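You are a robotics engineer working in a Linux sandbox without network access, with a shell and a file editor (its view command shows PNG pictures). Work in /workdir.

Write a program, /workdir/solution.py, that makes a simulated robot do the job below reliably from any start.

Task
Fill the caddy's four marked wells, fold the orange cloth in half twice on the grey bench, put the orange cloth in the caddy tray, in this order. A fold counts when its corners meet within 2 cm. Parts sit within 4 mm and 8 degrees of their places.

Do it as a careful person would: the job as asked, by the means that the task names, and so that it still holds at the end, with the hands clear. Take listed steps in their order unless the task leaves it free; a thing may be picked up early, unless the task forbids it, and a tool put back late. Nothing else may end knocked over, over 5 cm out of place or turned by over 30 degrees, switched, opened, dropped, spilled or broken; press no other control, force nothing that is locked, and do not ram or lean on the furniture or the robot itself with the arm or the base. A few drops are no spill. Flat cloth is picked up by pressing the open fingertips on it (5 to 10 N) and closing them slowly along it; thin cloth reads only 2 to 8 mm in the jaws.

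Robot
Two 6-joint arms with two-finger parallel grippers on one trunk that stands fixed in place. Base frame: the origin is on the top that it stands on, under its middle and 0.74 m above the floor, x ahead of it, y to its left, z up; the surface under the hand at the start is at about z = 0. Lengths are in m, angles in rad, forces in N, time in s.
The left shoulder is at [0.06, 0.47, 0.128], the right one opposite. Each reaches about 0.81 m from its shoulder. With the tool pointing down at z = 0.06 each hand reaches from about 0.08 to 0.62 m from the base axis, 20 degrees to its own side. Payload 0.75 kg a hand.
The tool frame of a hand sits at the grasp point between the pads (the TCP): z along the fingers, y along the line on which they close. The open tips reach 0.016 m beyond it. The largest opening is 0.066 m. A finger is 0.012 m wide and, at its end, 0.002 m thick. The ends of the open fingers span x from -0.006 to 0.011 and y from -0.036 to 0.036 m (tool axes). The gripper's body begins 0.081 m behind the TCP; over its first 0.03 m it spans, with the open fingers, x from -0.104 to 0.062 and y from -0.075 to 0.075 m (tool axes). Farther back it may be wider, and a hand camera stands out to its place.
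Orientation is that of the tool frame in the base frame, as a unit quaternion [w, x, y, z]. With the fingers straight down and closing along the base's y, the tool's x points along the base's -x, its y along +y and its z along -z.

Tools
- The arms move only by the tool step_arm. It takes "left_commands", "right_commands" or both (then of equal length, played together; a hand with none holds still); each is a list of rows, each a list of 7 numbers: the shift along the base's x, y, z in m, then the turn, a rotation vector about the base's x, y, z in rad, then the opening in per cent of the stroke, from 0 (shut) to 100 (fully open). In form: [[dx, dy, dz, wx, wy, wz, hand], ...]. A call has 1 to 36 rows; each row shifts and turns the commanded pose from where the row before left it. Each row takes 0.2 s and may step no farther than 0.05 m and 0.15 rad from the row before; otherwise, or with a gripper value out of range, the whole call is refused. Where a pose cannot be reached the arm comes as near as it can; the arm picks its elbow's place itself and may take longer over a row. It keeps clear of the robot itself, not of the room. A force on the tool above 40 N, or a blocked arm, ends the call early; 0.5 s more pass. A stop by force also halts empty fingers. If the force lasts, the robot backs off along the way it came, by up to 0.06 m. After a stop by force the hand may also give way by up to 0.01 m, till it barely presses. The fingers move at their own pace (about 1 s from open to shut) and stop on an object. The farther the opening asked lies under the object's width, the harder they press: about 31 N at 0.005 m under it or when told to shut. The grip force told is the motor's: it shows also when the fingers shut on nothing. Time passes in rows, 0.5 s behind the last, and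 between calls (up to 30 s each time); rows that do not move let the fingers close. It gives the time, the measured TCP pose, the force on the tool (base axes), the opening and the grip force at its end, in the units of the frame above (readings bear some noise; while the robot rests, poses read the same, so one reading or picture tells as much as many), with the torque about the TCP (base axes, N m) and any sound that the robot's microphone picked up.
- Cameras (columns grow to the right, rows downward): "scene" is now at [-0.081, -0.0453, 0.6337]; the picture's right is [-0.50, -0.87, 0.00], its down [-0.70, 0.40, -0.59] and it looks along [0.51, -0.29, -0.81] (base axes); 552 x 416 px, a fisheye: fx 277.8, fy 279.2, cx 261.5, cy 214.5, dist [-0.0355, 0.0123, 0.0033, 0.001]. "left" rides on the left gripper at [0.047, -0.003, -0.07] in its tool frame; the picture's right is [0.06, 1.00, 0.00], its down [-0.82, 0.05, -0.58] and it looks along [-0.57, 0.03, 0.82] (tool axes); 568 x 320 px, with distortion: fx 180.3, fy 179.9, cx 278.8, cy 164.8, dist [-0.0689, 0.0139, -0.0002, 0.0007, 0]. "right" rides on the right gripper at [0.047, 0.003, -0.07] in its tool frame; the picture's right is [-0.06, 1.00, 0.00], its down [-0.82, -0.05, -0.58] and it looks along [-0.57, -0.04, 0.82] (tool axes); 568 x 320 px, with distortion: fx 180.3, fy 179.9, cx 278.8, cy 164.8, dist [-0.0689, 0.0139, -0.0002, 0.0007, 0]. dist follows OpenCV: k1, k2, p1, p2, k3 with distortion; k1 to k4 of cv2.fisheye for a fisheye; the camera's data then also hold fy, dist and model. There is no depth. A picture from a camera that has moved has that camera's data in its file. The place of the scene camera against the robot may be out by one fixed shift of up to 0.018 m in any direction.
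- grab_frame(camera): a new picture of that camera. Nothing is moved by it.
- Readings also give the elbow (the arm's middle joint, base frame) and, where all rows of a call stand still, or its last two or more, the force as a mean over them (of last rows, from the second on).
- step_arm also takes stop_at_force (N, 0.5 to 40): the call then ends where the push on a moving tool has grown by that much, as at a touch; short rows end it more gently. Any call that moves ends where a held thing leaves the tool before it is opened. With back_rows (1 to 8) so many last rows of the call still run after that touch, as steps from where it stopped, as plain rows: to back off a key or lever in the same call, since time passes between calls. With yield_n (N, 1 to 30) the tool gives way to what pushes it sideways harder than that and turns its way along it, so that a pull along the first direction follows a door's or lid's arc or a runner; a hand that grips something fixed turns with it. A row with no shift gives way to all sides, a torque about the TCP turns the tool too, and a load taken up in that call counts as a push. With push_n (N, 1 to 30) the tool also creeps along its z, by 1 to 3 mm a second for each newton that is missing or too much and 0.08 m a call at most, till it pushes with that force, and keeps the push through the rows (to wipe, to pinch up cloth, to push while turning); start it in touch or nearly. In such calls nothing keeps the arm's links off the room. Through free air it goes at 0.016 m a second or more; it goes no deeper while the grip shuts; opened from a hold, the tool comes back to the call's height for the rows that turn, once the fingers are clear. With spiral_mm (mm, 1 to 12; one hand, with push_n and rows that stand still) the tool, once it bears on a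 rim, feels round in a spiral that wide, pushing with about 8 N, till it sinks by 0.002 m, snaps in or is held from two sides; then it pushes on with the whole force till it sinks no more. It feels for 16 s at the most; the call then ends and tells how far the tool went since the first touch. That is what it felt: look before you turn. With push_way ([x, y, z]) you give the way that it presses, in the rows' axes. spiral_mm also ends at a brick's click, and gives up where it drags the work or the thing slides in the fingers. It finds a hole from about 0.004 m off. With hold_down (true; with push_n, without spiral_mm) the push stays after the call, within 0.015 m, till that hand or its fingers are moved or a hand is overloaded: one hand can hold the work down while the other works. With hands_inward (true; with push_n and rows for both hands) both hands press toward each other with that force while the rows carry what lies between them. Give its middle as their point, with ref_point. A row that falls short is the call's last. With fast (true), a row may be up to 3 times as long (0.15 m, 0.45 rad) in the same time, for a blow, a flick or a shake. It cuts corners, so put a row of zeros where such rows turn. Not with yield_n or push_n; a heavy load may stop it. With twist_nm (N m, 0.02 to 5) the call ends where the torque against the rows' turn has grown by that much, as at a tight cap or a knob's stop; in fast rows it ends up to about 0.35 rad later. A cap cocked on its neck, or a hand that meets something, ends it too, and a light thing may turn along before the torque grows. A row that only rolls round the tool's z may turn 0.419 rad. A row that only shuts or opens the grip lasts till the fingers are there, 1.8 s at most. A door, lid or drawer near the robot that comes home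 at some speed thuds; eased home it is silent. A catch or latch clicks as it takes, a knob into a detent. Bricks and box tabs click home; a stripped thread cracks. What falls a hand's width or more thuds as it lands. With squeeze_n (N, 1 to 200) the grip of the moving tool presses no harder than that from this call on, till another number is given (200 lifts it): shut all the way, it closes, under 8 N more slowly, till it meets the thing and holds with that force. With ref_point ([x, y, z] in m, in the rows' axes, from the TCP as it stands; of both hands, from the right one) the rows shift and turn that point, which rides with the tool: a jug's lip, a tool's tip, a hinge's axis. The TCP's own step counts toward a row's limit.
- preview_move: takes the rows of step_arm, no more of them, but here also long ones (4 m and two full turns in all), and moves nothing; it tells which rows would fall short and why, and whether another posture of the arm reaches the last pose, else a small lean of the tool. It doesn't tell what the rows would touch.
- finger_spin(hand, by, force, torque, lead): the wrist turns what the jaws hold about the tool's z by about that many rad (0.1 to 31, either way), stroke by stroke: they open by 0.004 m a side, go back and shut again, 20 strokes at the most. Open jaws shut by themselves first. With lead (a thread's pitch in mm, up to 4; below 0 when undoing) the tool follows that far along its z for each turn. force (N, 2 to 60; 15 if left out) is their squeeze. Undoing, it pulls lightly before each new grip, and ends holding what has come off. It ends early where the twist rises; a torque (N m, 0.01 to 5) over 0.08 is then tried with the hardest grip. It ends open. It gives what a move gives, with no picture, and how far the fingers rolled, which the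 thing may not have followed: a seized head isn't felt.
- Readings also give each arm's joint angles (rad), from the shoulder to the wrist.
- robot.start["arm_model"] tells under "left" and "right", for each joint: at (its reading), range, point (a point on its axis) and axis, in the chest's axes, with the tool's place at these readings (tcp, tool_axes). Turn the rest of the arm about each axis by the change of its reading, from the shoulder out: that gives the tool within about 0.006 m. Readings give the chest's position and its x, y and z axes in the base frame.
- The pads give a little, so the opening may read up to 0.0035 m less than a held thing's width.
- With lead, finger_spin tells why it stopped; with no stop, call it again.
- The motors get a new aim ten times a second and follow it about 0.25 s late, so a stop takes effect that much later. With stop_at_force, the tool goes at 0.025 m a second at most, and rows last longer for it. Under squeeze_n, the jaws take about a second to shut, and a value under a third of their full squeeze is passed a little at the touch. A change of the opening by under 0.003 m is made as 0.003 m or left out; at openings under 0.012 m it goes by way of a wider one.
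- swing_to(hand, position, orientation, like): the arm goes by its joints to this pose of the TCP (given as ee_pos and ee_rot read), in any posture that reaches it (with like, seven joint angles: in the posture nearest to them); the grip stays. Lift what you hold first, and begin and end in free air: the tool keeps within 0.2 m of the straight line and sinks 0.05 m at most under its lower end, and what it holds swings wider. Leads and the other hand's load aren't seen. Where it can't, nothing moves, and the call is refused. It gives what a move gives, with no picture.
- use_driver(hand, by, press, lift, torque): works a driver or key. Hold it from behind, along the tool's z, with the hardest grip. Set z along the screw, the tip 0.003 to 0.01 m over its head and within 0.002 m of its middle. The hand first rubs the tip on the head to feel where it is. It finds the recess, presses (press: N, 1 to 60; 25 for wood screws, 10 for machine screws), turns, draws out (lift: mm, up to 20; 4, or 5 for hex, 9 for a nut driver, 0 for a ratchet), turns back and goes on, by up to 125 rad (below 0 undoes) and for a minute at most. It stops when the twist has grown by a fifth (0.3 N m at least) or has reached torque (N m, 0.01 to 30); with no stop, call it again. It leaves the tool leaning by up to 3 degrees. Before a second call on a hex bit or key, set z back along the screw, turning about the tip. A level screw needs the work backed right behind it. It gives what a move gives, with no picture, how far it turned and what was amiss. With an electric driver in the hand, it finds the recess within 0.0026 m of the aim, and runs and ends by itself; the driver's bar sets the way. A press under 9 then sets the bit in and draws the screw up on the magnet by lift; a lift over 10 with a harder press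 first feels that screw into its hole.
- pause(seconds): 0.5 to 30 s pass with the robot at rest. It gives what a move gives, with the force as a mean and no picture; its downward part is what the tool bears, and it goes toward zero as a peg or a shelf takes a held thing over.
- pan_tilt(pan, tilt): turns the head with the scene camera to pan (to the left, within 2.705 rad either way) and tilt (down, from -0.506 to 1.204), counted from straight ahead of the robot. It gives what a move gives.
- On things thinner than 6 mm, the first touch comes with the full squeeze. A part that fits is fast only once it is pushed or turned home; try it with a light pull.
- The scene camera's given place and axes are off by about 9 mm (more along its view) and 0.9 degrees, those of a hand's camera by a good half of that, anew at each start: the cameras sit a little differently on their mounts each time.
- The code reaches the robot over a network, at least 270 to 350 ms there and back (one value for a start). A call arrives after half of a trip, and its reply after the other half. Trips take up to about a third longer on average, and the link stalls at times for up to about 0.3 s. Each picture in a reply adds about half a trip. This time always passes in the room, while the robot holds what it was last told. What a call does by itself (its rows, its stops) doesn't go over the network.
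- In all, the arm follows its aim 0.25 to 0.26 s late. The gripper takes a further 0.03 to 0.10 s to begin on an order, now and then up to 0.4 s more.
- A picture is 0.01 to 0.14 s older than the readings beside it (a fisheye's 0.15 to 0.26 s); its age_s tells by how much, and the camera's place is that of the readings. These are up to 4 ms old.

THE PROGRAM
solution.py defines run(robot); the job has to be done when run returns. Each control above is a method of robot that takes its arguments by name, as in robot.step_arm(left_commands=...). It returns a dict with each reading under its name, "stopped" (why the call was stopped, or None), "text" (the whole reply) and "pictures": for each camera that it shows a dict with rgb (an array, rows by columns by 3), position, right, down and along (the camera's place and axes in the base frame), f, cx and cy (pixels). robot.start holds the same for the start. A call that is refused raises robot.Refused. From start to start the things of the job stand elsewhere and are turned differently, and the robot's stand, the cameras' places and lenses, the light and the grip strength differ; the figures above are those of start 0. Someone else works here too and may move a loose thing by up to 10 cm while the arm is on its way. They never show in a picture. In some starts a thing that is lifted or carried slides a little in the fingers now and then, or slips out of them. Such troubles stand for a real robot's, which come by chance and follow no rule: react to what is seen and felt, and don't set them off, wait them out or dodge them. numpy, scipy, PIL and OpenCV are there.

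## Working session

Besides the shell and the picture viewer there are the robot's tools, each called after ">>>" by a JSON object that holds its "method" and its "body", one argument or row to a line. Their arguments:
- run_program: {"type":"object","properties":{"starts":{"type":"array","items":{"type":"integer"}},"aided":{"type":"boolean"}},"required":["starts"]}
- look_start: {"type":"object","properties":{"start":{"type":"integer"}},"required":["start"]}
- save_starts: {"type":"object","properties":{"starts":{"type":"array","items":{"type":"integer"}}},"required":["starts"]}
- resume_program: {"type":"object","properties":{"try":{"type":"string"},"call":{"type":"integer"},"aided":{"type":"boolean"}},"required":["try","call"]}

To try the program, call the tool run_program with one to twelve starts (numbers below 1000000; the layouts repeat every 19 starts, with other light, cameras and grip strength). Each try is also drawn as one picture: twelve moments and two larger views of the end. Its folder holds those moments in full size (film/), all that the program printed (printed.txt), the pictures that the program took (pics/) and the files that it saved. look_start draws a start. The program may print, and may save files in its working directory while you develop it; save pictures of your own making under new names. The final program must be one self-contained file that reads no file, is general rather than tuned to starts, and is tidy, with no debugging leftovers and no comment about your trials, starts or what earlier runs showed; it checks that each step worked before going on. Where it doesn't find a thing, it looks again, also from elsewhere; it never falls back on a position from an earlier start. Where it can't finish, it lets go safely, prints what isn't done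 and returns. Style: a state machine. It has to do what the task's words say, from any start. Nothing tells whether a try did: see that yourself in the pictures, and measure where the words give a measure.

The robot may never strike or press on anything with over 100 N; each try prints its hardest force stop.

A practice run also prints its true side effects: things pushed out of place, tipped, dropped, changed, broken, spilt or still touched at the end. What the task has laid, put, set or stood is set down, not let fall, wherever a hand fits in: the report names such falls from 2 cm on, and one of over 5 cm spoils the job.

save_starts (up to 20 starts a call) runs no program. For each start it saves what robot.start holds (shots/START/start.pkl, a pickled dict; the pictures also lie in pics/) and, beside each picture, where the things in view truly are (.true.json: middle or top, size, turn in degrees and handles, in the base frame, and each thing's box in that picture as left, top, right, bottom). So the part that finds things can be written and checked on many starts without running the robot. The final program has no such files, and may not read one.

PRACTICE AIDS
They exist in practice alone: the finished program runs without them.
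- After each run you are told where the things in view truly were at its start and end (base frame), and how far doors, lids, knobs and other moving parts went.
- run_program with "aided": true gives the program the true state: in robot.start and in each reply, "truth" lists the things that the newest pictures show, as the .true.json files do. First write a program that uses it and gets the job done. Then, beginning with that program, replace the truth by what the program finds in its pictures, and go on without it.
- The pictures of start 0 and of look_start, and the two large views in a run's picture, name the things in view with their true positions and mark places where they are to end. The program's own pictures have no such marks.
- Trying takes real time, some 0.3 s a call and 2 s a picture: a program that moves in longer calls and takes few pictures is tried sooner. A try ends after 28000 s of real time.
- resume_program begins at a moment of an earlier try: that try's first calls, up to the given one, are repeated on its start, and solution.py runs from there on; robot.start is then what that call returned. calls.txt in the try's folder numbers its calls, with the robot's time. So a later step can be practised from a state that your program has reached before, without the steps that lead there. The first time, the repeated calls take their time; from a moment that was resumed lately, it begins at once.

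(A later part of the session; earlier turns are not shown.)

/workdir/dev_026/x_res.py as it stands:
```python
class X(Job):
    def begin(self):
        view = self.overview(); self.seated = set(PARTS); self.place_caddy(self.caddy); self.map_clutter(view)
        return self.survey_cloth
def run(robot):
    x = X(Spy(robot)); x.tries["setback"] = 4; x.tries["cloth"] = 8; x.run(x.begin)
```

```bash
cd /workdir && cat dev/p3_arms.py && cat dev/x_lay.py && cat dev/x_res.py && cat tmp/rel.sh dev/build.sh
```

```text
# ---------------------------------------------------------------- the robot

class Setback(Exception):
    """A step did not go as planned."""


class Arms:
    """Moves the soft arms to absolute poses, closing the loop on their readings, and takes pictures."""

    def __init__(self, robot):
        self.robot, self.reply = robot, robot.start
        self.pose, self.opening, self.mount, self.offsets = {}, {}, {}, {}
        self.take(robot.start)
        self.aim = dict(self.pose)
        for hand in HANDS:
            tcp, axes = self.pose[hand]
            view = View(robot.start["pictures"][hand])
            self.opening[hand] = STROKE if self.gap(hand) > 0.05 else 0.0
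            self.mount[hand] = ((view.origin - tcp) @ axes, view.axes @ axes)
            self.offsets[hand] = [finger_offset(view, tcp, axes, self.gap(hand))]

    def take(self, reply):
        self.reply = reply
        for hand in HANDS:
            w, x, y, z = reply[hand + "_ee_rot"]
            self.pose[hand] = (np.array(reply[hand + "_ee_pos"], float), Rotation.from_quat([x, y, z, w]).as_matrix())

    def gap(self, hand):
        return self.reply[hand + "_finger_gap"]

    def squeeze(self, hand):
        return self.reply[hand + "_finger_force"]

    def point(self, hand, local):
        tcp, axes = self.pose[hand]
        return tcp + axes @ local

    def play(self, rows, **options):
        """Plays rows of (shift, turn, opening in m); a stop that was not asked for is a setback."""
        for begin in range(0, len(next(iter(rows.values()))), 36):
            commands = {hand + "_commands": [[*map(float, row[:6]), float(np.clip(100 * row[6] / STROKE, 0, 100))]
                                             for row in rows[hand][begin:begin + 36]] for hand in rows}
            self.take(self.robot.step_arm(**commands, **options))
            if self.reply["stopped"]:
                log("STOP", self.reply["stopped"])  #D
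                self.aim.update({hand: self.pose[hand] for hand in rows})
                if "spiral_mm" in options:
                    return
                raise Setback(self.reply["stopped"])

    def move(self, paths, step=0.04, trust=0.5, rest=0, **options):
        """Runs each hand through its list of poses. The share trust of the present lag is taken to last."""
        rows = {hand: [] for hand in paths}
        for hand in paths:
            (aim, axes), (tcp, read) = self.aim[hand], self.pose[hand]
            self.aim[hand] = (aim + trust * (tcp - aim), turn(trust * turn_between(axes, read)) @ axes)
        for goals in zip(*paths.values()):
            goals = [within_reach(hand, *goal) for hand, goal in zip(paths, goals)]
            legs = {hand: np.r_[goal - self.aim[hand][0], turn_between(self.aim[hand][1], axes)]
                    for hand, (goal, axes) in zip(paths, goals)}
            count = 1 + int(max(max(np.linalg.norm(leg[:3]) / step, np.linalg.norm(leg[3:]) / 0.14)
                                for leg in legs.values()))
            for hand, goal in zip(paths, goals):
                rows[hand] += [np.r_[legs[hand] / count, self.opening[hand]]] * count
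                self.aim[hand] = goal
        for hand in paths:
            rows[hand] += [np.r_[np.zeros(6), self.opening[hand]]] * rest
        self.play(rows, **options)
        for hand in paths: log("   move", hand, self.aim[hand][0], "lag", (1000 * (self.pose[hand][0] - self.aim[hand][0])).round(1), np.degrees(turn_between(self.aim[hand][1], self.pose[hand][1])).round(1), "F", self.reply[hand + "_wrist_force"], self.gap(hand), self.squeeze(hand))  #D
        if any(np.linalg.norm(self.aim[hand][0] - self.pose[hand][0]) > 0.05 for hand in paths):
            log(self.reply["text"])  #D
            self.aim.update({hand: self.pose[hand] for hand in paths})
            raise Setback("the arm fell short of its aim")

    def shift(self, shifts, step=0.04, **options):
        """Shifts the command of each hand by so much, whatever its lag."""
        self.move({hand: [(self.aim[hand][0] + by, self.aim[hand][1])] for hand, by in shifts.items()},
                  step=step, trust=0.0, **options)

    def jacobian(self, hand):
        """The shift and turn of the tool (rows) for a turn of each joint (columns)."""
        (tcp, axes), elbow = self.pose[hand], np.array(self.reply[hand + "_elbow"])
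        wrist = tcp - WRIST_TO_TCP * axes[:, 2]
        fore, across = unit(wrist - elbow), way(outward(hand, wrist) + np.pi / 2)
        joints = ((UP, SHOULDER[hand]), (across, SHOULDER[hand]), (across, elbow),
                  (fore, wrist), (unit(np.cross(fore, axes[:, 2])), wrist), (axes[:, 2], wrist))
        return np.array([np.r_[np.cross(axis, tcp - point), axis] for axis, point in joints]).T

    def run_up(self, hand, by):
        """Poses to the command shifted by so much, with each joint arriving the way it turns when the tool sinks."""
        jacobian, (aim, axes) = self.jacobian(hand), self.aim[hand]
        sides = np.sign(np.linalg.lstsq(jacobian, np.r_[-UP, 0, 0, 0], rcond=None)[0] + [0.2, 9, 0, 0.1, 0, 0.1])
        back = -jacobian @ (sides * SLACK)
        return [(aim + by + back[:3], turn(back[3:]) @ axes)] * 2 + [(aim + by, axes)]

    def settle(self, goals, local, tolerance, tries=3, run_up=False):
        """Nudges the hands until the point local (tool axes) of each reads at its goal.

        A run-up takes the play out of the joints, so that the hand can go on straight down from there."""
        for attempt in range(tries):
            misses = {hand: goal - self.point(hand, local) for hand, goal in goals.items()}
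            log("   settle", [(1000 * m).round(1) for m in misses.values()])  #D
            if all(np.linalg.norm(miss / tolerance) < 1 for miss in misses.values()) and (attempt or not run_up):
                return
            misses = {hand: miss * min(1, 0.02 / np.linalg.norm(miss)) for hand, miss in misses.items()}
            if run_up:
                self.move({hand: self.run_up(hand, miss) for hand, miss in misses.items()}, 0.014, 0.0)
            else:
                self.shift(misses, 0.008)

    def grip(self, openings, rows=1):
        """Changes the openings over so many rows."""
        self.work_jaws({hand: np.linspace(self.opening[hand], goal, rows + 1)[1:] for hand, goal in openings.items()})

    def work_jaws(self, ramps, shifts=None, **options):
        """Takes the jaws of each hand through a series of openings, with a shift for each if shifts are given."""
        rows = {hand: np.c_[np.zeros((len(ramp) + 1, 6)), [*ramp, ramp[-1]]] for hand, ramp in ramps.items()}
        for hand in shifts or ():
            rows[hand][:-1, :3] = shifts[hand]
        self.opening.update({hand: ramp[-1] for hand, ramp in ramps.items()})
        self.play(rows, **options)
        for hand in ramps: log("   grip", hand, self.gap(hand), self.squeeze(hand), self.pose[hand][0], self.reply[hand + "_wrist_force"])  #D

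    def touch(self, hands, force):
        """Lets the hands sink until they press down with that force."""
        for _ in range(12):
            before = {hand: self.pose[hand][0][2] for hand in hands}
            self.press({hand: [self.opening[hand]] * 3 for hand in hands}, force)
            if all(before[hand] - self.pose[hand][0][2] < 0.003 for hand in hands):
                return
        raise Setback("the hand found nothing to rest on")

    def press(self, ramps, force, **options):
        """Works the jaws while the hands keep pressing down."""
        try:
            self.work_jaws(ramps, push_n=force, push_way=[0, 0, -1], **options)
        finally:
            for hand in ramps:
                self.aim[hand] = (self.pose[hand][0] - (0 if self.reply["stopped"] else 0.008) * UP, self.aim[hand][1])

    def look(self, camera):
        """A picture; that of a hand has its mounting error taken out and the fingers marked."""
        view = View(self.robot.grab_frame(camera=camera)["pictures"][camera])
        if camera in HANDS:
            place, facing = self.mount[camera]
            axes = Rotation.from_matrix(view.axes.T @ facing).as_matrix()
            tcp, offsets = view.origin - axes @ place, self.offsets[camera]
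            self.pose[camera] = (tcp, axes)
            if len(offsets) < 3 and self.gap(camera) > STROKE - 0.001:
                offsets.append(finger_offset(view, tcp, axes, self.gap(camera)))
                log("offsets", offsets)  #D
            view.origin = view.origin - axes @ max(offsets, key=lambda offset: offset[1])[0]
            view.free = ~finger_cover(view, tcp, axes, self.gap(camera))
        return view

    def head(self, pan, tilt):
        self.take(self.robot.pan_tilt(pan=pan, tilt=tilt))


# ---------------------------------------------------------------- room for the hands

def hand_points(gap):
    """Points on the outside of a gripper with its camera (tool axes)."""
    sections = [(0.016, -0.002, 0.008, 0.002), (0.002, -0.008, 0.013, 0.007), (-0.012, -0.012, 0.016, 0.011),
                (-0.026, -0.016, 0.019, 0.016), (-0.04, -0.02, 0.023, 0.021), (-0.053, -0.024, 0.03, 0.034),
                (-0.07, -0.024, 0.03, 0.04)]
    fingers = [[x, side * (gap / 2 + y), z] for z, back, front, thick in sections
               for x in (back, front) for y in (0, thick) for side in (-1, 1)]
    body = [[x, y, -0.085] for x in np.linspace(-0.104, 0.062, 8) for y in np.linspace(-0.075, 0.075, 7)
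            if x > -0.05 or abs(y) < 0.03]
    camera = [[x, y, z] for x, z in ((0.035, -0.06), (0.05, -0.062), (0.066, -0.08)) for y in (-0.022, 0, 0.022)]
    return np.array(fingers + body + camera)


def clearance(points, obstacles):
    """Least distance of points from the bench's back wall and from obstacles, rows of (x, y, radius, top)."""
    beside = np.linalg.norm(points[:, None, :2] - obstacles[:, :2], axis=2) - obstacles[:, 2]
    above = points[:, 2:] - obstacles[:, 3]
    apart = np.where((beside > 0) & (above > 0), np.hypot(beside, above), np.maximum(beside, above))
    return min(apart.min(), WALL_X - points[:, 0].max())


def apart(left, right, margin=0.025):
    """Whether the two grippers keep clear of each other in these poses."""
    a, b = (tcp + hand_points(STROKE) @ axes.T for tcp, axes in (left, right))
    return np.linalg.norm(a[:, None] - b, axis=2).min() > margin


def spin_of(hand, pose):
    """How far the hand is turned from having its camera on the shoulder's side."""
    return wrap(bearing(np.cross(pose[1][:, 1], UP)) - outward(hand, pose[0]))


def route(hand, start, goal, points, obstacles, margin=0.025):
    """Poses up, across and down that keep points (tool axes) clear of the obstacles and the wrist within its roll."""
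    stops, spins = [start, goal], (spin_of(hand, start), spin_of(hand, goal))
    if abs(spins[0] - spins[1]) > 1.5:
        middle = (start[0] + goal[0]) / 2
        stops.insert(1, (middle, tool_axes(outward(hand, middle) + np.mean(spins), 0.2, outward(hand, middle))))
    sweep = np.vstack([a[0] + t * (b[0] - a[0]) + points @ (turn(t * turn_between(a[1], b[1])) @ a[1]).T
                       for a, b in zip(stops, stops[1:]) for t in np.linspace(0, 1, 14)])
    lift = max(0.0, margin - sweep[:, 2].min())
    for obstacle in obstacles[obstacles[:, 3] < TALL]:
        near = np.linalg.norm(sweep[:, :2] - obstacle[:2], axis=1) < obstacle[2] + margin
        lift = max(lift, obstacle[3] + margin - sweep[near, 2].min(initial=1.0))
    return [(point + lift * UP, axes) for point, axes in stops] + [goal]

def OFF(tag):
    t = truth(); c = 1000 * np.array(t["own_corners"]); log("OFF", tag, "top", (c[1] - c[0]).round(), "low", (c[3] - c[2]).round(), c[2].round())
class X(Job):
    def begin(self):
        self.park(); self.arms.head(0.0, 1.0); self.arms.look("scene")
        c, t = np.array(truth("teal caddy")["centre"]), np.array(truth("caddy tray")["top"])
        self.caddy = Caddy(level(c), turn((bearing(c - t) - np.pi / 2) * UP)); self.seated = set(PARTS)
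        self.creases = [-LEFT]; self.tries["cloth"] = 12; self.tries["setback"] = 5
        for k, v in V.get("set", {}).items(): setattr(self, k, v)
        return self.survey_cloth
    def lay_half(self):
        self.carry_edge(HANG, 0.035, rest=6); OFF("hang")
        base = dict(self.hold)
        for dspan, yaw, pitch, lay in V["var"]:
            self.hold = {hand: (base[hand][0] + side * dspan / 2 * LEFT, turn(pitch * LEFT) @ turn(side * yaw * UP) @ base[hand][1]) for hand, side in zip(HANDS, (1, -1))}
            self.carry_edge(HANG[1:], 0.02, rest=5); OFF(f"hang {dspan} {yaw} {pitch} span {1000 * np.linalg.norm(self.arms.point('left', TIP) - self.arms.point('right', TIP)):.0f}")
            if lay:
                for st in TRAIL + RETURN:
                    self.carry_edge([st], 0.02); OFF(f"   {st}")
                snap(self.arms.look("scene"), "v")
                self.carry_edge(RETURN[::-1] + HANG, 0.03)
        snap(self.arms.look("scene"), "v")
        for h in HANDS: snap(self.arms.look(h), "w")
        return None
def run(robot):
    x = X(Spy(robot)); x.run(x.begin)
class X(Job):
    def begin(self):
        self.park(); self.arms.head(0.0, 1.0); self.arms.look("scene")
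        c, t = np.array(truth("teal caddy")["centre"]), np.array(truth("caddy tray")["top"])
        self.caddy = Caddy(level(c), turn((bearing(c - t) - np.pi / 2) * UP)); self.seated = set(PARTS)
        self.creases = V.get("creases", []); self.tries["cloth"] = V.get("cloth", 7); self.tries["setback"] = 4
        return self.survey_cloth
def run(robot):
    x = X(Spy(robot)); x.run(x.begin)
#!/bin/bash
cd /workdir; (cat dev/${2:-x_rel.py}; echo "V = $1") > tmp/x_v.py; dev/build.sh tmp/x_v.py; date
#!/bin/bash
# build.sh [final]
cd /workdir
if [ "$1" = final ]; then for f in dev/p[1-9]_*.py; do case $f in *dbg*) continue;; esac; grep -v '  #D$' $f; [ $f != dev/p8_job.py ] && echo; done > solution.py
else for f in dev/p[1-9]_*.py $1; do cat $f; echo; done > solution.py; fi
python -c "import solution" && wc -l solution.py
```

```bash
cd /workdir && cat dev/p1_base.py && cat dev/p7_dbg.py
```

```text
"""Fill the caddy's wells, fold the cloth twice and lay it in the caddy's tray."""
from collections import Counter, namedtuple
from itertools import combinations, permutations, product

import cv2
import numpy as np
from scipy.ndimage import gaussian_filter1d, maximum_filter1d
from scipy.spatial.transform import Rotation

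# ---------------------------------------------------------------- geometry

UP = np.array([0.0, 0.0, 1.0])
HANDS = ("left", "right")
SHOULDER = {"left": np.array([0.06, 0.47, 0.128]), "right": np.array([0.06, -0.47, 0.128])}
UPPER_ARM, FOREARM, WRIST_TO_TCP = 0.3059, 0.3, 0.2
SLACK = np.array([0.015, 0.045, 0.03, 0.012, 0.018, 0.016])     # more than friction lets each joint trail by
STROKE = 0.066
TIP = np.array([0.003, 0.0, 0.016])         # middle of the fingertips, tool axes
WALL_X, TALL = 0.72, 0.5
POLE = np.array([[0.0, 0.0, 0.045, TALL]])  # the head's pole as an obstacle: x, y, radius, top


def first(pair):
    return pair[0]


def unit(v):
    return v / (np.linalg.norm(v, axis=-1, keepdims=True) + 1e-12)


def wrap(angle):
    return (angle + np.pi) % (2 * np.pi) - np.pi


def level(v, z=0.0):
    """The same place on the bench, at height z."""
    return np.array([v[0], v[1], z])


def way(angle):
    return np.array([np.cos(angle), np.sin(angle), 0.0])


def bearing(v):
    return np.arctan2(v[1], v[0])


def turn(rotvec):
    return Rotation.from_rotvec(rotvec).as_matrix()


def turn_between(start, end):
    return Rotation.from_matrix(end @ start.T).as_rotvec()


def tool_axes(yaw, lean=0.0, toward=None):
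    """Fingers down, the camera facing along yaw, then the fingers leant toward a bearing."""
    toward = yaw if toward is None else toward
    return turn(lean * way(toward - np.pi / 2)) @ turn(yaw * UP) @ np.diag([-1.0, 1.0, -1.0])


def lean_of(axes):
    return np.arccos(min(-axes[2, 2], 1.0))


def other_hand(hand):
    return HANDS[1 - HANDS.index(hand)]


def outward(hand, point):
    return bearing(point - SHOULDER[hand])


def reachable(hand, point, axes, span=0.585):
    """Whether the arm holds this pose elbow-up, clear of its joint limits and of a straight wrist."""
    wrist = point - WRIST_TO_TCP * axes[:, 2] - SHOULDER[hand]
    reach = np.linalg.norm(wrist)
    past_pole = np.clip(-SHOULDER[hand][:2] @ wrist[:2] / (wrist[:2] @ wrist[:2]), 0, 1) * wrist + SHOULDER[hand]
    if not 0.17 < reach < span or np.linalg.norm(past_pole[:2]) < 0.11:
        return False
    slope = np.arctan2(np.hypot(wrist[0], wrist[1]), wrist[2])
    fore = slope + np.arccos((FOREARM ** 2 + reach ** 2 - UPPER_ARM ** 2) / (2 * FOREARM * reach))
    m = (turn(bearing(wrist) * UP) @ turn([0, fore, 0])).T @ axes
    roll, pitch, spin = np.arctan2(m[1, 2], m[0, 2]), lean_of(-m), np.arctan2(m[2, 1], -m[2, 0])
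    return abs(bearing(wrist)) < 2.2 and abs(roll) < 1.5 and 0.25 < pitch < 2.1 and abs(spin) < 2.85


def within_reach(hand, point, axes):
    """The pose, with the fingers leant outward as far as the arm needs to get to the point."""
    out = point - SHOULDER[hand]
    for _ in range(30):
        if np.linalg.norm(out - WRIST_TO_TCP * axes[:, 2]) > 0.592:
            axes = turn(0.04 * np.cross(axes[:, 2], unit(out))) @ axes
    return point, axes


# ---------------------------------------------------------------- pictures

# hue range in degrees, least saturation, range of brightness (the bench has 1)
COLOURS = {
    "teal": (178, 201, 0.25, 0.0, 1.2),
    "blue": (203, 222, 0.30, 0.3, 1.6),
    "green": (115, 155, 0.30, 0.25, 1.4),
    "red": (-10, 13, 0.35, 0.3, 1.5),
    "brown": (12, 40, 0.22, 0.15, 0.66),
    "orange": (16, 38, 0.30, 0.15, 2.0),
}


class View:
    """One picture with its camera model; the colours are balanced so that the bench is white."""

    def __init__(self, shot):
        self.origin = np.array(shot["position"], float)
        self.axes = np.array([shot["right"], shot["down"], shot["along"]], float)
        self.focal = np.array([shot["f"], shot["fy"]])
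        self.centre = np.array([shot["cx"], shot["cy"]])
        self.dist = np.array(shot["dist"], float)
        self.fisheye = shot["model"] == "fisheye"
        rgb = np.asarray(shot["rgb"], np.float32)
        self.height, self.width = rgb.shape[:2]
        some = rgb[::3, ::3].reshape(-1, 3)
        top = some.max(1)
        grey = some[(top > 90) & (top < 250) & (some.min(1) > 0.68 * top)]
        self.rgb = rgb / (np.median(grey, 0) if len(grey) > 50 else np.float32(170))
        self.hue, self.sat, self.val = cv2.split(
            cv2.cvtColor(cv2.GaussianBlur(self.rgb, (0, 0), 0.8), cv2.COLOR_RGB2HSV))
        self.free = np.ones((self.height, self.width), bool)        # pixels that nothing known covers

    def mask(self, colour, strict=1.0):
        if colour == "white":
            return (self.sat < 0.2) & (self.val > 0.55)
        if colour == "black":
            return (self.sat < 0.3) & (self.val < 0.5)
        low, high, sat, dark, bright = COLOURS[colour]
        tinted = ((self.hue - low) % 360 < high - low) & (self.sat > strict * sat)
        return tinted & (self.val > dark) & (self.val < bright)

    def project(self, points):
        local = (np.asarray(points) - self.origin) @ self.axes.T
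        xy = local[..., :2] / np.maximum(local[..., 2:], 1e-3)
        r2 = (xy ** 2).sum(-1, keepdims=True)
        k = self.dist
        if self.fisheye:
            r = np.sqrt(r2) + 1e-9
            t = np.arctan(r)
            xy = xy * t * np.polyval([*k[::-1], 1.0], t * t) / r
        else:
            r2 = np.minimum(r2, 6.0)
            skew = 2 * xy * (xy @ k[[3, 2]])[..., None] + r2 * k[[3, 2]]
            xy = xy * (1 + r2 * (k[0] + r2 * (k[1] + r2 * k[4]))) + skew
        return xy * self.focal + self.centre

    def rays(self, pixels):
        pixels = np.asarray(pixels, float).reshape(-1, 1, 2)
        matrix = np.diag([*self.focal, 1.0])
        matrix[:2, 2] = self.centre
        undo = cv2.fisheye.undistortPoints if self.fisheye else cv2.undistortPoints
        xy = undo(pixels, matrix, self.dist).reshape(-1, 2)
        return unit(np.c_[xy, np.ones(len(xy))] @ self.axes)

    def on_plane(self, pixels, z=0.0):
        rays = self.rays(pixels)
        return self.origin + rays * ((z - self.origin[2]) / np.minimum(rays[:, 2:], -0.05))

    def inside(self, pixels, margin=2):
        return ((pixels >= margin) & (pixels < np.array([self.width, self.height]) - 1 - margin)).all(-1)

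    def sample(self, image, pixels):
        """Values of an image at a two-dimensional array of pixel positions; 0 beyond the picture."""
        pixels = np.asarray(pixels, np.float32)
        return cv2.remap(image.astype(np.float32), pixels[..., 0], pixels[..., 1], cv2.INTER_LINEAR)

    def holds(self, mask, pixels):
        return self.sample(mask, pixels[None])[0] > 0.5

    def snap(self, signal, pixels, normals, reach):
        """Moves each pixel along its normal to where the signal falls most steeply; also gives that fall."""
        steps = np.arange(-reach - 1.0, reach + 1.25, 0.5)
        along = normals[:, ::-1] * [1, -1]
        lines = pixels[:, None] + steps[:, None] * normals[:, None]
        profile = sum(self.sample(signal, lines + side * along[:, None]) for side in (-1, 0, 1)) / 3
        fall = profile[:, :-3] - profile[:, 3:]
        fall = np.linalg.norm(fall, axis=-1) if fall.ndim == 3 else fall
        middle = steps[:-3] + 0.75
        best = (fall * (1 - 0.4 * (middle / reach) ** 2))[:, 1:-1].argmax(1) + 1
        before, peak, after = (fall[np.arange(len(best)), best + i] for i in (-1, 0, 1))
        shift = np.clip(0.5 * (after - before) / np.maximum(2 * peak - before - after, 1e-6), -1, 1)
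        return pixels + (middle[best] + 0.5 * shift)[:, None] * normals, peak

    def normals(self, points, tangents, away):
        """Picture normals of edges through points, on the side to which away points."""
        pixels = self.project(points)
        normals = unit(self.project(points + 1e-3 * tangents) - pixels)[:, ::-1] * [1, -1]
        side = ((self.project(points + 1e-3 * away) - pixels) * normals).sum(1, keepdims=True)
        return pixels, normals * np.where(side < 0, -1, 1)


class Plan:
    """A square grid over a level plane, onto which pictures are laid out as seen from above."""

    def __init__(self, middle, half, cell, z=0.0):
        self.cell, self.size = cell, 2 * int(half / cell) + 1
        self.corner = np.array(middle[:2]) - cell * (self.size // 2)
        grid = np.stack(np.meshgrid(*[np.arange(self.size)] * 2), -1)
        self.points = np.dstack([self.place(grid), np.full(grid.shape[:2], z)])

    def place(self, cells):
        return self.corner + np.asarray(cells) * self.cell

    def cells(self, points):
        return (np.asarray(points)[..., :2] - self.corner) / self.cell

    def lay(self, view, image):
        return view.sample(image, view.project(self.points))

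    def fill(self, polygon):
        image = np.zeros((self.size, self.size), np.uint8)
        return cv2.fillPoly(image, [np.int32(np.round(16 * self.cells(polygon)))], 1, shift=4)


def hull(points):
    return cv2.convexHull(np.float32(points)[:, :2].copy())[:, 0].astype(float)


def ring(count, start=0.0, end=2 * np.pi):
    angles = start + (np.arange(count) + 0.5) * (end - start) / count
    return np.c_[np.cos(angles), np.sin(angles), np.zeros(count)]


import time, pickle  #D
np.set_printoptions(precision=4, suppress=True, linewidth=220)  #D
DBG = dict(n=0, file=None, truth=None, count=0)  #D
def log(*a):  #D
    DBG["file"] = DBG["file"] or open("log.txt", "w")  #D
    print(f"#{DBG['n']}", *a, file=DBG["file"], flush=True)  #D
def draw(view, pixels, save=False, colour=(0, 255, 255), k=2):  #D
    if not hasattr(view, "im"): view.im = cv2.resize(np.uint8(np.clip(view.rgb * 170, 0, 255))[..., ::-1].copy(), None, fx=k, fy=k, interpolation=cv2.INTER_CUBIC)  #D
    for p in np.clip(pixels, -999, 999): cv2.circle(view.im, (int((p[0] + .5) * k), int((p[1] + .5) * k)), 1, colour, -1)  #D
    cv2.imwrite(f"d{DBG['n']:04d}.jpg", view.im)  #D
def keep(name, image): cv2.imwrite(f"{name}{DBG['n']:04d}.jpg", image)  #D
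class Spy:  #D
    def __init__(s, robot): s.r, s.start, s.Refused, s.f = robot, robot.start, robot.Refused, open("data.pkl", "wb"); DBG["truth"] = robot.start.get("truth"); s.fix()  #D
    def fix(s):  #D
        if "left" not in (s.start.get("pictures") or {}) or "right" not in s.start["pictures"] or "left_ee_pos" not in s.start:  #D
            s.start = dict(s.pause(seconds=0.5)); s.start["pictures"] = {h: s.grab_frame(camera=h)["pictures"][h] for h in HANDS}  #D
    def __getattr__(s, name):  #D
        def call(**k):  #D
            r = getattr(s.r, name)(**k); DBG["n"] += 1  #D
            if r.get("truth"): DBG["truth"] = r["truth"]  #D
            q = {a: v for a, v in r.items() if a != "pictures"}; q["pictures"] = {c: {a: v for a, v in p.items() if a != "rgb"} for c, p in (r.get("pictures") or {}).items()}  #D
            pickle.dump(dict(n=DBG["n"], name=name, k=k, r=q), s.f); s.f.flush()  #D
            return r  #D
        return call  #D
def truth(name="orange cloth"): return next((t for t in DBG["truth"] or [] if t["name"] == name), None)  #D
def show(outline, corners=(), marks=(), name="c"):  #D
    plan = outline.plan; k = 420 / plan.size; im = cv2.resize(np.uint8(np.clip(plan.lay(outline.view, outline.view.rgb) * 170, 0, 255))[..., ::-1].transpose(1, 0, 2)[::-1, ::-1].copy(), None, fx=k, fy=k, interpolation=cv2.INTER_CUBIC)  #D
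    px = lambda p: tuple(int(v) for v in (plan.size - 0.5 - plan.cells(p)[::-1]) * k)  #D
    for i, c in enumerate(corners):  #D
        cv2.line(im, px(c.tip), px(c.tip - 0.015 * c.inward), (255, 0, 0), 1); cv2.putText(im, f"{c.score:.2f}"[1:], px(c.tip - 0.02 * c.inward), 0, 0.4, (255, 0, 0), 1)  #D
    for m in marks: cv2.circle(im, px(m), 4, (0, 0, 255), 1)  #D
    t = truth()  #D
    if t:  #D
        for i, c in enumerate(t["own_corners"]): cv2.putText(im, str(i), tuple(np.add(px(np.array(c)), (-4, 4))), 0, 0.4, (0, 110, 0), 1)  #D
        log("TRUTH", t["lies_open"], np.array(t["own_corners"]).ravel())  #D
    keep(name, im)  #D
def snap(view, name): keep(name, cv2.cvtColor(np.uint8(np.clip(view.rgb * 170, 0, 255)), cv2.COLOR_RGB2BGR))  #D
def T(tag):  #D
    t = truth()  #D
    if t:  #D
        c = np.array(t["own_corners"]); d = np.linalg.norm(c[:, None] - c, axis=2) * 1000  #D
        log("T", tag, t["lies_open"], t["top_z"], " ".join(str(np.round(1000 * p).astype(int)) for p in c), "meet", sorted(int(d[i, j]) for i in range(4) for j in range(i) if d[i, j] < 70))  #D
def near_truth(p):  #D
    t = truth()  #D
    if t:  #D
        c = np.array(t["own_corners"]) - p; i = np.linalg.norm(c, axis=1).argmin(); return int(i), np.round(1000 * c[i]).astype(int)  #D
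```

```bash
cd /workdir && cat dev/p8_job.py
```

```text
# ---------------------------------------------------------------- the job

PARK = {"left": (np.array([0.22, 0.5, 0.25]), tool_axes(0.0)), "right": (np.array([0.25, -0.47, 0.25]), tool_axes(0.0))}
LOOKOUTS = (("right", (0.28, -0.2, 0.3)), ("left", (0.28, 0.15, 0.3)), ("right", (0.45, -0.2, 0.26)),
            ("left", (0.45, 0.15, 0.26)))
SLIDES = [(slid, turned) for turned in (0.0, 0.2, -0.2, 0.45, -0.45)        # how a part may have moved in the fingers
          for slid in (0.0, 0.007, 0.014, 0.021, 0.028, 0.035, 0.042, -0.007)]
PART_TRIES = 12


class Wells:
    """A state machine: each state does one step, checks it and returns the state that follows."""

    def __init__(self, robot):
        self.arms = Arms(robot)
        self.caddy = None
        self.caddy_seen = None          # the caddy as the scene camera has it
        self.caddy_error = None         # the caddy as the right hand has it, in the axes of caddy_seen
        self.parts = {}                 # where each part was last seen
        self.seated = set()
        self.misses = []                # (part, place) where a closer look did not find it
        self.tries = Counter()
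        self.move = None                # the move under way
        self.held = None                # pose of the held part in tool axes
        self.clutter = np.zeros((0, 4))

    # ------------------------------------------------------------ shared steps

    def obstacles(self, but=None):
        rows = [POLE, self.clutter] + [footprint(part, pose) for part, pose in self.parts.items() if part is not but]
        if self.caddy is not None:
            corners = self.caddy.outline(margin=-0.004)
            for a, b in zip(corners, np.roll(corners, 1, axis=0)):
                rows += [[[*spot[:2], 0.004, Caddy.TOP]] for spot in np.linspace(a, b, 12)]
        return np.vstack(rows)

    def travel(self, hand, goal, load=None, but=None, step=0.045):
        """Takes a hand, with the points of its load (tool axes), to a pose over whatever stands between."""
        points = hand_points(self.arms.opening[hand])
        points = points if load is None else np.vstack([points, load])
        self.arms.move({hand: route(hand, self.arms.pose[hand], goal, points, self.obstacles(but))}, step)

    def park(self):
        arms, paths = self.arms, {}
        for hand in HANDS:
            tcp, axes = arms.pose[hand]
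            if np.linalg.norm(tcp - PARK[hand][0]) > 0.04:
                start = (level(tcp, max(tcp[2], 0.2)), axes)
                poses = route(hand, start, PARK[hand], hand_points(STROKE), self.obstacles())
                paths[hand] = [start] + poses + poses[-1:] * (4 - len(poses))
        if paths:
            arms.move(paths, 0.048)

    def overview(self):
        """Parks the hands and takes a scene picture, in which the caddy is found anew."""
        self.park()
        for pan in (0.0, -0.45, 0.45):
            self.arms.head(pan, 1.0)
            view = self.arms.look("scene")
            if self.seated:
                middle, yaws, spread = self.caddy.origin, self.caddy.yaw + np.arange(-0.6, 0.61, 0.15), 0.16
            else:
                middle, yaws, spread = np.array([0.38, -0.1, 0.0]), np.arange(0, 6.28, 0.17), 0.33
            score, caddy = Caddy.search(view, middle, yaws, spread)
            log("overview caddy", score)  #D
            if score > 0.3:
                self.caddy_seen = Caddy.search(view, caddy.origin, caddy.yaw + np.arange(-0.15, 0.16, 0.02), 0.02)[1]
                self.place_caddy(self.caddy_seen)
                return view
        raise Setback("the caddy is not in sight")

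    def place_caddy(self, caddy):
        self.caddy = caddy
        self.parts.update({part: caddy.seat(part) for part in self.seated})

    def map_clutter(self, view, but_cloth=False):
        """Notes where the bench is not bare, leaving out the caddy and the parts."""
        plan = Plan((0.36, 0.0), 0.62, 0.004)
        known = np.any([view.mask("teal", 0.5)] + [part.cover(view, pose, 0.008) for part, pose in self.parts.items()], 0)
        if but_cloth:
            cloth = cv2.morphologyEx(np.uint8(view.mask("orange")), cv2.MORPH_OPEN, np.ones((4, 4), np.uint8))
            known |= cv2.dilate(cloth, np.ones((9, 9), np.uint8)) > 0
        busy = plan.lay(view, ((view.sat > 0.14) | (view.val < 0.55)) & ~known) > 0.5
        busy &= plan.fill(self.caddy.outline(margin=0.03)) == 0
        busy &= (plan.points[..., 0] > 0.08) & (plan.points[..., 0] < WALL_X - 0.03)
        spots, counts = np.unique(np.round(plan.points[busy][:, :2] / 0.02), axis=0, return_counts=True)
        spots = 0.02 * spots[counts > 2]
        soft = view.holds(view.mask("orange"), view.project(np.c_[spots, np.zeros(len(spots))]))
        self.clutter = np.c_[spots, np.full(len(spots), 0.01), np.where(soft, 0.03, 0.042)]

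    # ------------------------------------------------------------ filling the wells

    def locate(self, view, part):
        """Looks for a part anywhere in a picture but in its well, standing or lying; gives the fit and its pose."""
        def doubt(spot):
            failed = sum(other is part and np.linalg.norm(level(spot - place)) < 0.08 for other, place in self.misses)
            return 0.15 * failed + (0.3 if abs(spot[1]) > 0.42 else 0) + (1 if abs(spot[1]) > 0.7 else 0)

        free = view.free
        view.free = free & ~np.any([other.cover(view, self.caddy.seat(other), 0.006) for other in self.seated] + [~free], 0)
        score, pose = part.search(view, doubt)
        if score < 0.6 or self.tries[part]:
            fallen = part.search(view, doubt, lying=True)
            log("lying", fallen)  #D
            score, pose = max((score, pose), (fallen[0] - 0.05, fallen[1]), key=first)
        view.free = free
        log("locate", part.name, score, pose)  #D
        return score, pose

    def in_well(self, view, part):
        """How well the picture fits the part standing in its well."""
        free, view.free = view.free, view.free & ~view.mask("teal", 0.5)
        score, _ = part.slide(view, self.caddy.seat(part), 0.007, 0.001)
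        view.free = free
        log("in_well", part.name, score)  #D
        return score

    def survey(self):
        """Finds the caddy and the parts. One that was seated may be hidden; it counts unless it is seen elsewhere."""
        view = self.overview()
        self.parts = {}
        for part in PARTS:
            inside = self.in_well(view, part)
            score, pose = self.locate(view, part) if inside < 0.4 else (0.0, None)
            if score > (0.65 if part in self.seated else 0.35) and (
                    inside < 0.15 or np.linalg.norm(pose.foot - self.caddy.seat(part).foot) > 0.02):
                self.seated.discard(part)
                self.parts[part] = pose
            elif inside > 0.15:
                self.seated.add(part)
        self.place_caddy(self.caddy)
        self.map_clutter(view)
        if len(self.seated) == len(PARTS):
            return self.survey_cloth
        return self.choose_part if len(self.parts) == len(PARTS) else self.search_bench

    def search_bench(self):
        """Looks through the hand cameras for the parts that the scene camera does not show."""
        for hand, point in LOOKOUTS:
            missing = [part for part in PARTS if part not in self.parts]
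            if missing:
                self.arms.opening[hand] = STROKE
                self.travel(hand, (np.array(point), tool_axes(outward(hand, np.array(point)), 0.1)))
                view = self.arms.look(hand)
                for part in missing:
                    score, pose = self.locate(view, part)
                    if score > 0.3:
                        self.parts[part] = pose
                self.park()
        return self.choose_part

    def plan_for(self, part):
        """Straight into the well if that is comfortable, else first to a better place or back onto its foot."""
        pose, obstacles = self.parts[part], self.obstacles(part)
        if pose.axis[2] < 0.7:
            spots = free_spots(obstacles, self.caddy, level(pose.foot), 4)
            move = plan_move(part, pose, [Pose(spot, UP) for spot in spots], HANDS, (0.95, 1.05, 1.15), obstacles)
            turned = [Pose(spot + part.radius * UP - part.grip * axis, axis) for spot in spots[:2] for axis in ring(10)]
            if not np.isfinite(move.cost):
                turned = [goal for goal in turned if any(
                    best_grasp(hand, part, goal, 1.0, obstacles)[0] < 5 for hand in HANDS)]
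                move = plan_move(part, pose, turned, HANDS, (1.57, 1.3, 1.85, 1.05, 2.1), obstacles)
            return move
        move = plan_move(part, pose, [self.caddy.seat(part)], ["right"], (0.2, 0.1, 0.0, 0.3, 0.4, 0.5, 0.6), obstacles)
        if move.cost > 6:
            spots = free_spots(obstacles, self.caddy, np.array([0.25, -0.1, 0.0]), 3)
            goals = [Pose(spot, UP) for spot in spots if np.linalg.norm(spot - pose.foot) > 0.06]
            relay = plan_move(part, pose, goals, HANDS, (0.2, 0.0, 0.4, 0.6, 0.8), obstacles)
            move = min(move, relay._replace(cost=relay.cost + 6 + 3 * self.tries[part]), key=first)
        return move

    def choose_part(self):
        """Takes the far wells first, so that the hand camera has the empty ones under it."""
        waiting = [part for part in self.parts if part not in self.seated and self.tries[part] < PART_TRIES]
        for part in sorted(waiting, key=lambda part: -np.linalg.norm(self.caddy.seat(part).foot - SHOULDER["right"])):
            self.move = self.plan_for(part)
            log("plan", part.name, self.move.cost, self.move.hand, self.move.goal)  #D
            if np.isfinite(self.move.cost):
                self.tries[part] += 1
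                return self.approach_part
        return None

    def see_part(self, view, part, tracking):
        """Finds a loose part in a hand camera's picture, where it was last seen or near there."""
        def upright(pose):
            return np.r_[pose.axis[:2] / 0.05, pose.foot[2] / 0.012]

        def fallen(pose):
            return np.r_[pose.axis[2] / 0.1, (pose.foot[2] - part.radius) / 0.012]

        last = self.parts[part]
        best = part.fit(view, last, upright if last.axis[2] > 0.7 else fallen) if tracking else (0.0, None)
        for lying in (False, True):
            if best[0] < 0.5:
                score, pose = part.search(view, lambda spot: int(np.linalg.norm(level(spot - last.foot)) > 0.18), lying)
                if score > 0.35:
                    best = max(best, part.fit(view, pose, fallen if lying else upright), key=first)
        log("see_part", part.name, best)  #D
        if best[1]: draw(view, part.edges(view, best[1])[1])  #D
        return best[1] if best[0] > 0.4 else None

    def approach_part(self):
        """Looks at the part from above and from close by, and plans anew if it is not as it was planned for."""
        _, part, hand, axes, _, _ = self.move
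        arms = self.arms
        if np.linalg.norm(arms.pose[other_hand(hand)][0] - PARK[other_hand(hand)][0]) > 0.04:
            self.park()
        arms.opening[hand] = STROKE
        for close in (False, True):
            last = self.parts[part]
            tcp = grasp_at(part, last, axes)
            if close:
                arms.move({hand: [(level(tcp, arms.pose[hand][0][2]), axes), (tcp + 0.04 * UP, axes)]}, 0.025, 1.0)
            else:
                self.travel(hand, (tcp + 0.095 * axes[:, 2] / axes[2, 2], axes))
            pose = self.see_part(arms.look(hand), part, close)
            if pose is None:
                self.misses.append((part, last.foot))
                return self.survey
            self.parts[part] = pose
            moved = np.linalg.norm(level(pose.foot - last.foot))
            if moved > (0.015 if close else 0.05) or pose.axis @ last.axis < 0.97:
                arms.shift({hand: 0.06 * close * UP})
                return self.choose_part
        return self.grip_part

    def grip_part(self):
        _, part, hand, axes, _, _ = self.move
        arms, pose = self.arms, self.parts[part]
        if pose.axis[2] < 0.7:
            axes = turn(np.cross(axes[:, 1], unit(axes[:, 1] - pose.axis * (axes[:, 1] @ pose.axis)))) @ axes
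        tcp = grasp_at(part, pose, axes)
        arms.opening[hand] = min(STROKE, part.width + 0.02)
        arms.move({hand: [(level(tcp, arms.pose[hand][0][2]), axes), (tcp, axes)]}, 0.015, 1.0)
        arms.settle({hand: tcp}, np.zeros(3), np.array([0.002, 0.002, 0.003]))
        tcp, axes = arms.pose[hand]
        self.held = Pose((pose.foot - tcp) @ axes * [1, 0, 1], unit(pose.axis @ axes * [1, 0, 1]))
        arms.grip({hand: part.width + 0.004})
        arms.grip({hand: 0.0})
        self.check_grip()
        return self.carry_part

    def check_grip(self):
        if self.arms.gap(self.move.hand) < 0.008:
            raise Setback(f"the {self.move.part.name} is not in the fingers")

    def see_held(self, view):
        """Measures how the part sits in the fingers, where it may have slid or turned; gives its pose."""
        self.check_grip()
        part, (tcp, axes) = self.move.part, self.arms.pose[self.move.hand]
        last = Pose(tcp + axes @ self.held.foot, axes @ self.held.axis)
        up = (tcp - last.foot) @ last.axis
        free, view.free = view.free, view.free & ~self.caddy.mouth(view, part)
        best = (part.agreement(view, last) + 0.06, last)
        for slid, turned in SLIDES:
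            if best[0] < 0.4 or slid == turned == 0:
                axis = turn(turned * axes[:, 1]) @ last.axis
                guess = Pose(last.foot + up * last.axis - (up + slid) * axis, axis)

                def prior(pose):
                    off = pose.foot - guess.foot + (up + slid) * (pose.axis - axis)
                    return np.r_[off @ axes / [0.004, 0.0015, 0.008], (pose.axis - axis) @ axes / [0.06, 0.04, 0.06]]

                share, pose = part.fit(view, guess, prior)
                best = max(best, (share - 2 * abs(slid) - 0.2 * abs(turned), pose), key=first)
        pose = best[1] if best[0] > 0.25 else last
        log("see_held", round(best[0], 2), (1000 * self.held.foot).round(1), "->", (1000 * (pose.foot - tcp) @ axes).round(1), np.degrees(pose.axis @ axes).round(1))  #D
        draw(view, part.edges(view, pose)[1])  #D
        self.held = Pose((pose.foot - tcp) @ axes, pose.axis @ axes)
        view.free = free & ~part.cover(view, pose)
        return pose

    def holding_at(self, foot, axis, axes):
        """The tool pose near these axes that puts the held part's foot and axis there."""
        axes = turn(np.cross(axes @ self.held.axis, axis)) @ axes
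        return foot - axes @ self.held.foot, axes

    def load(self):
        """Points round both ends of the held part (tool axes)."""
        part, (foot, axis) = self.move.part, self.held
        return np.vstack([end + part.radius * ring(8) @ frame(axis).T for end in (foot, foot + part.height * axis)])

    def carry_part(self):
        """Lifts the part, finds the caddy through the hand's camera and takes the part over its well."""
        _, part, hand, _, axes, goal = self.move
        arms = self.arms
        arms.shift({hand: 0.05 * UP}, 0.015)
        self.see_held(arms.look(hand))
        if np.linalg.norm(goal.foot - self.caddy.seat(part).foot) > 0.001:
            return self.stand_part
        seen, error = self.caddy_seen, self.caddy_error
        if error:
            self.place_caddy(Caddy(seen.at(error.origin), seen.axes @ error.axes))
        lean = lean_of(self.holding_at(goal.foot, UP, axes)[1])
        if not error or self.tries[part] > 1:
            self.place_caddy(self.look_for_caddy(0.15, 0.04)[1][-1])
        self.see_caddy(*self.look_for_caddy(0.08, -0.01), 0.01)
        seat = self.caddy.seat(part)
        if np.linalg.norm(seat.foot - goal.foot) > 0.05:
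            cost, axes = best_grasp(hand, part, seat, lean, self.obstacles(part))
            if not np.isfinite(cost):
                raise Setback("the well is out of reach")
        self.travel(hand, self.holding_at(seat.foot + 0.05 * seat.axis, seat.axis, axes), self.load(), part, 0.02)
        return self.align_part

    def look_for_caddy(self, height, back):
        """Takes the held part that high over its well and that far short of it; gives a picture and guesses."""
        _, part, hand, _, axes, _ = self.move
        tcp, axes = self.holding_at(self.caddy.seat(part).foot + height * UP, UP, axes)
        axes = turn(max(lean_of(axes) - 0.22, 0.0) * axes[:, 1]) @ axes
        tcp = tcp + back * unit(level(axes[:, 0])) 
        while np.linalg.norm(tcp - WRIST_TO_TCP * axes[:, 2] - SHOULDER[hand]) > 0.58:
            tcp = tcp - 0.01 * way(outward(hand, tcp))
        self.travel(hand, (tcp, axes), self.load(), part, 0.03)
        view = self.arms.look(hand)
        self.see_held(view)
        score, found = Caddy.search(view, self.caddy.origin, self.caddy.yaw + np.arange(-0.6, 0.61, 0.05), 0.13)
        log("caddy search", score, found and found.origin - self.caddy.origin)  #D
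        return view, [self.caddy] + [found] * (score > 0.04)

    def see_caddy(self, view, guesses, leeway):
        """Fits the caddy in a hand camera's picture, leaving out what the parts in its wells cover."""
        def fit(guess):
            view.free = ~np.any([~free] + [part.cover(view, guess.seat(part), 0.002) for part in self.seated], 0)
            return guess.fit(view, self.move.part.well, leeway)

        free = view.free
        count, caddy = max(map(fit, guesses), key=first)
        if count < 45 and leeway > 0.003:
            shifted = [Caddy(guess.origin + shift, guess.axes) for guess in guesses
                       for shift in np.vstack([0.007 * ring(6), 0.015 * ring(10)])]
            count, caddy = max((count + 3, caddy), *map(fit, shifted), key=first)
        log("see_caddy", count, caddy.at(Caddy.WELLS[self.move.part.well]), np.degrees(caddy.axes[:2, 2]).round(1))  #D
        draw(view, view.project(caddy.at(caddy.edges(caddy.local(view.origin))[0])))  #D
        draw(view, caddy.match(view, 2)[1], colour=(0, 0, 255))  #D
        if count < 20 and leeway > 0.003:
            raise Setback("the wells cannot be made out")
        if count >= 10:
            self.place_caddy(caddy)

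    def see_offset(self, leeway):
        """From one picture of both: the held part's foot and axis against the mouth of its well (caddy axes)."""
        view = self.arms.look(self.move.hand)
        pose = self.see_held(view)
        self.see_caddy(view, [self.caddy], leeway)
        miss, axis = self.caddy.local(pose.foot) - Caddy.WELLS[self.move.part.well], pose.axis @ self.caddy.axes
        log("OFFSET", (1000 * miss).round(1), np.degrees(axis[:2]).round(1))  #D
        return miss, np.linalg.norm(axis[:2])

    def align_part(self):
        """Brings the foot just over the well, upright."""
        part, hand, arms = self.move.part, self.move.hand, self.arms
        for look in range(6):
            miss, lean = self.see_offset(0.002 if look else 0.006)
            if look and np.linalg.norm(miss[:2]) < 0.0008 + 0.0002 * look and 0.001 < miss[2] < 0.009 and lean < 0.06:
                break
            mouth, up = self.caddy.at(Caddy.WELLS[part.well]), self.caddy.axes[:, 2]
            if lean > 0.03 or np.linalg.norm(miss[:2]) > 0.008:
                arms.move({hand: [self.holding_at(mouth + 0.018 * up, up, arms.pose[hand][1])]}, 0.015, 1.0)
            arms.settle({hand: mouth + 0.005 * up}, self.held.foot, np.array([0.0006, 0.0006, 0.002]), run_up=True)
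        return self.seat_part

    def seat_part(self):
        """Lowers the part into the well, every other time feeling for it, and lets go only when it is seen to be in."""
        part, hand, arms = self.move.part, self.move.hand, self.arms
        if self.tries[part] % 2:
            arms.shift({hand: -0.016 * UP}, 0.003)
        else:
            arms.press({hand: [0.0] * 3}, 6, spiral_mm=5)
            log("SPIRAL", arms.reply["text"][:300])  #D
        miss, _ = self.see_offset(0.002)
        if miss[2] > -0.004 or np.linalg.norm(miss[:2]) > 0.005:
            arms.shift({hand: 0.04 * UP}, 0.01)
            self.tries[part] += 1
            if self.tries[part] >= PART_TRIES:
                raise Setback(f"the {part.name} does not go into its well")
            return self.align_part
        arms.shift({hand: -(Caddy.TOP - Caddy.FLOOR + miss[2] + 0.001) * UP}, 0.004)
        self.seated.add(part)
        self.parts[part] = self.caddy.seat(part)
        self.caddy_error = Caddy(self.caddy_seen.local(self.caddy.origin), self.caddy_seen.axes.T @ self.caddy.axes)
        return self.release_part

    def stand_part(self):
        """Sets the held part down on the bench."""
        _, part, hand, _, axes, goal = self.move
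        self.travel(hand, self.holding_at(goal.foot + 0.035 * UP, goal.axis, axes), self.load(), part, 0.03)
        self.see_held(self.arms.look(hand))
        self.arms.move({hand: [self.holding_at(goal.foot + 0.012 * UP, goal.axis, axes)]}, 0.01, 1.0)
        self.arms.touch([hand], 3)
        self.parts[part] = goal
        return self.release_part

    def release_part(self):
        hand, arms = self.move.hand, self.arms
        self.held = None
        arms.grip({hand: self.move.part.width + 0.014}, 3)
        arms.shift({hand: 0.09 * UP}, 0.02)
        return self.survey

    # ------------------------------------------------------------ setbacks

    def recover(self):
        """Puts back a part that is still held, frees the hands and starts from a new look."""
        arms = self.arms
        if self.held is not None:
            arms.grip({self.move.hand: 0.0})
        if self.held is not None and arms.gap(self.move.hand) > 0.008:
            if self.move.goal is self.parts[self.move.part]:
                return self.lower_part
            self.move = self.move._replace(place=self.move.pick, goal=self.parts[self.move.part])
            arms.shift({self.move.hand: 0.04 * UP}, 0.02)
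            self.see_held(arms.look(self.move.hand))
            return self.stand_part
        self.held = None
        arms.grip({hand: max(arms.gap(hand), 0.045) for hand in HANDS})
        return self.survey

    def lower_part(self):
        """The last resort for a held part: straight down until it rests."""
        self.held = None
        self.arms.touch([self.move.hand], 3)
        return self.release_part
```

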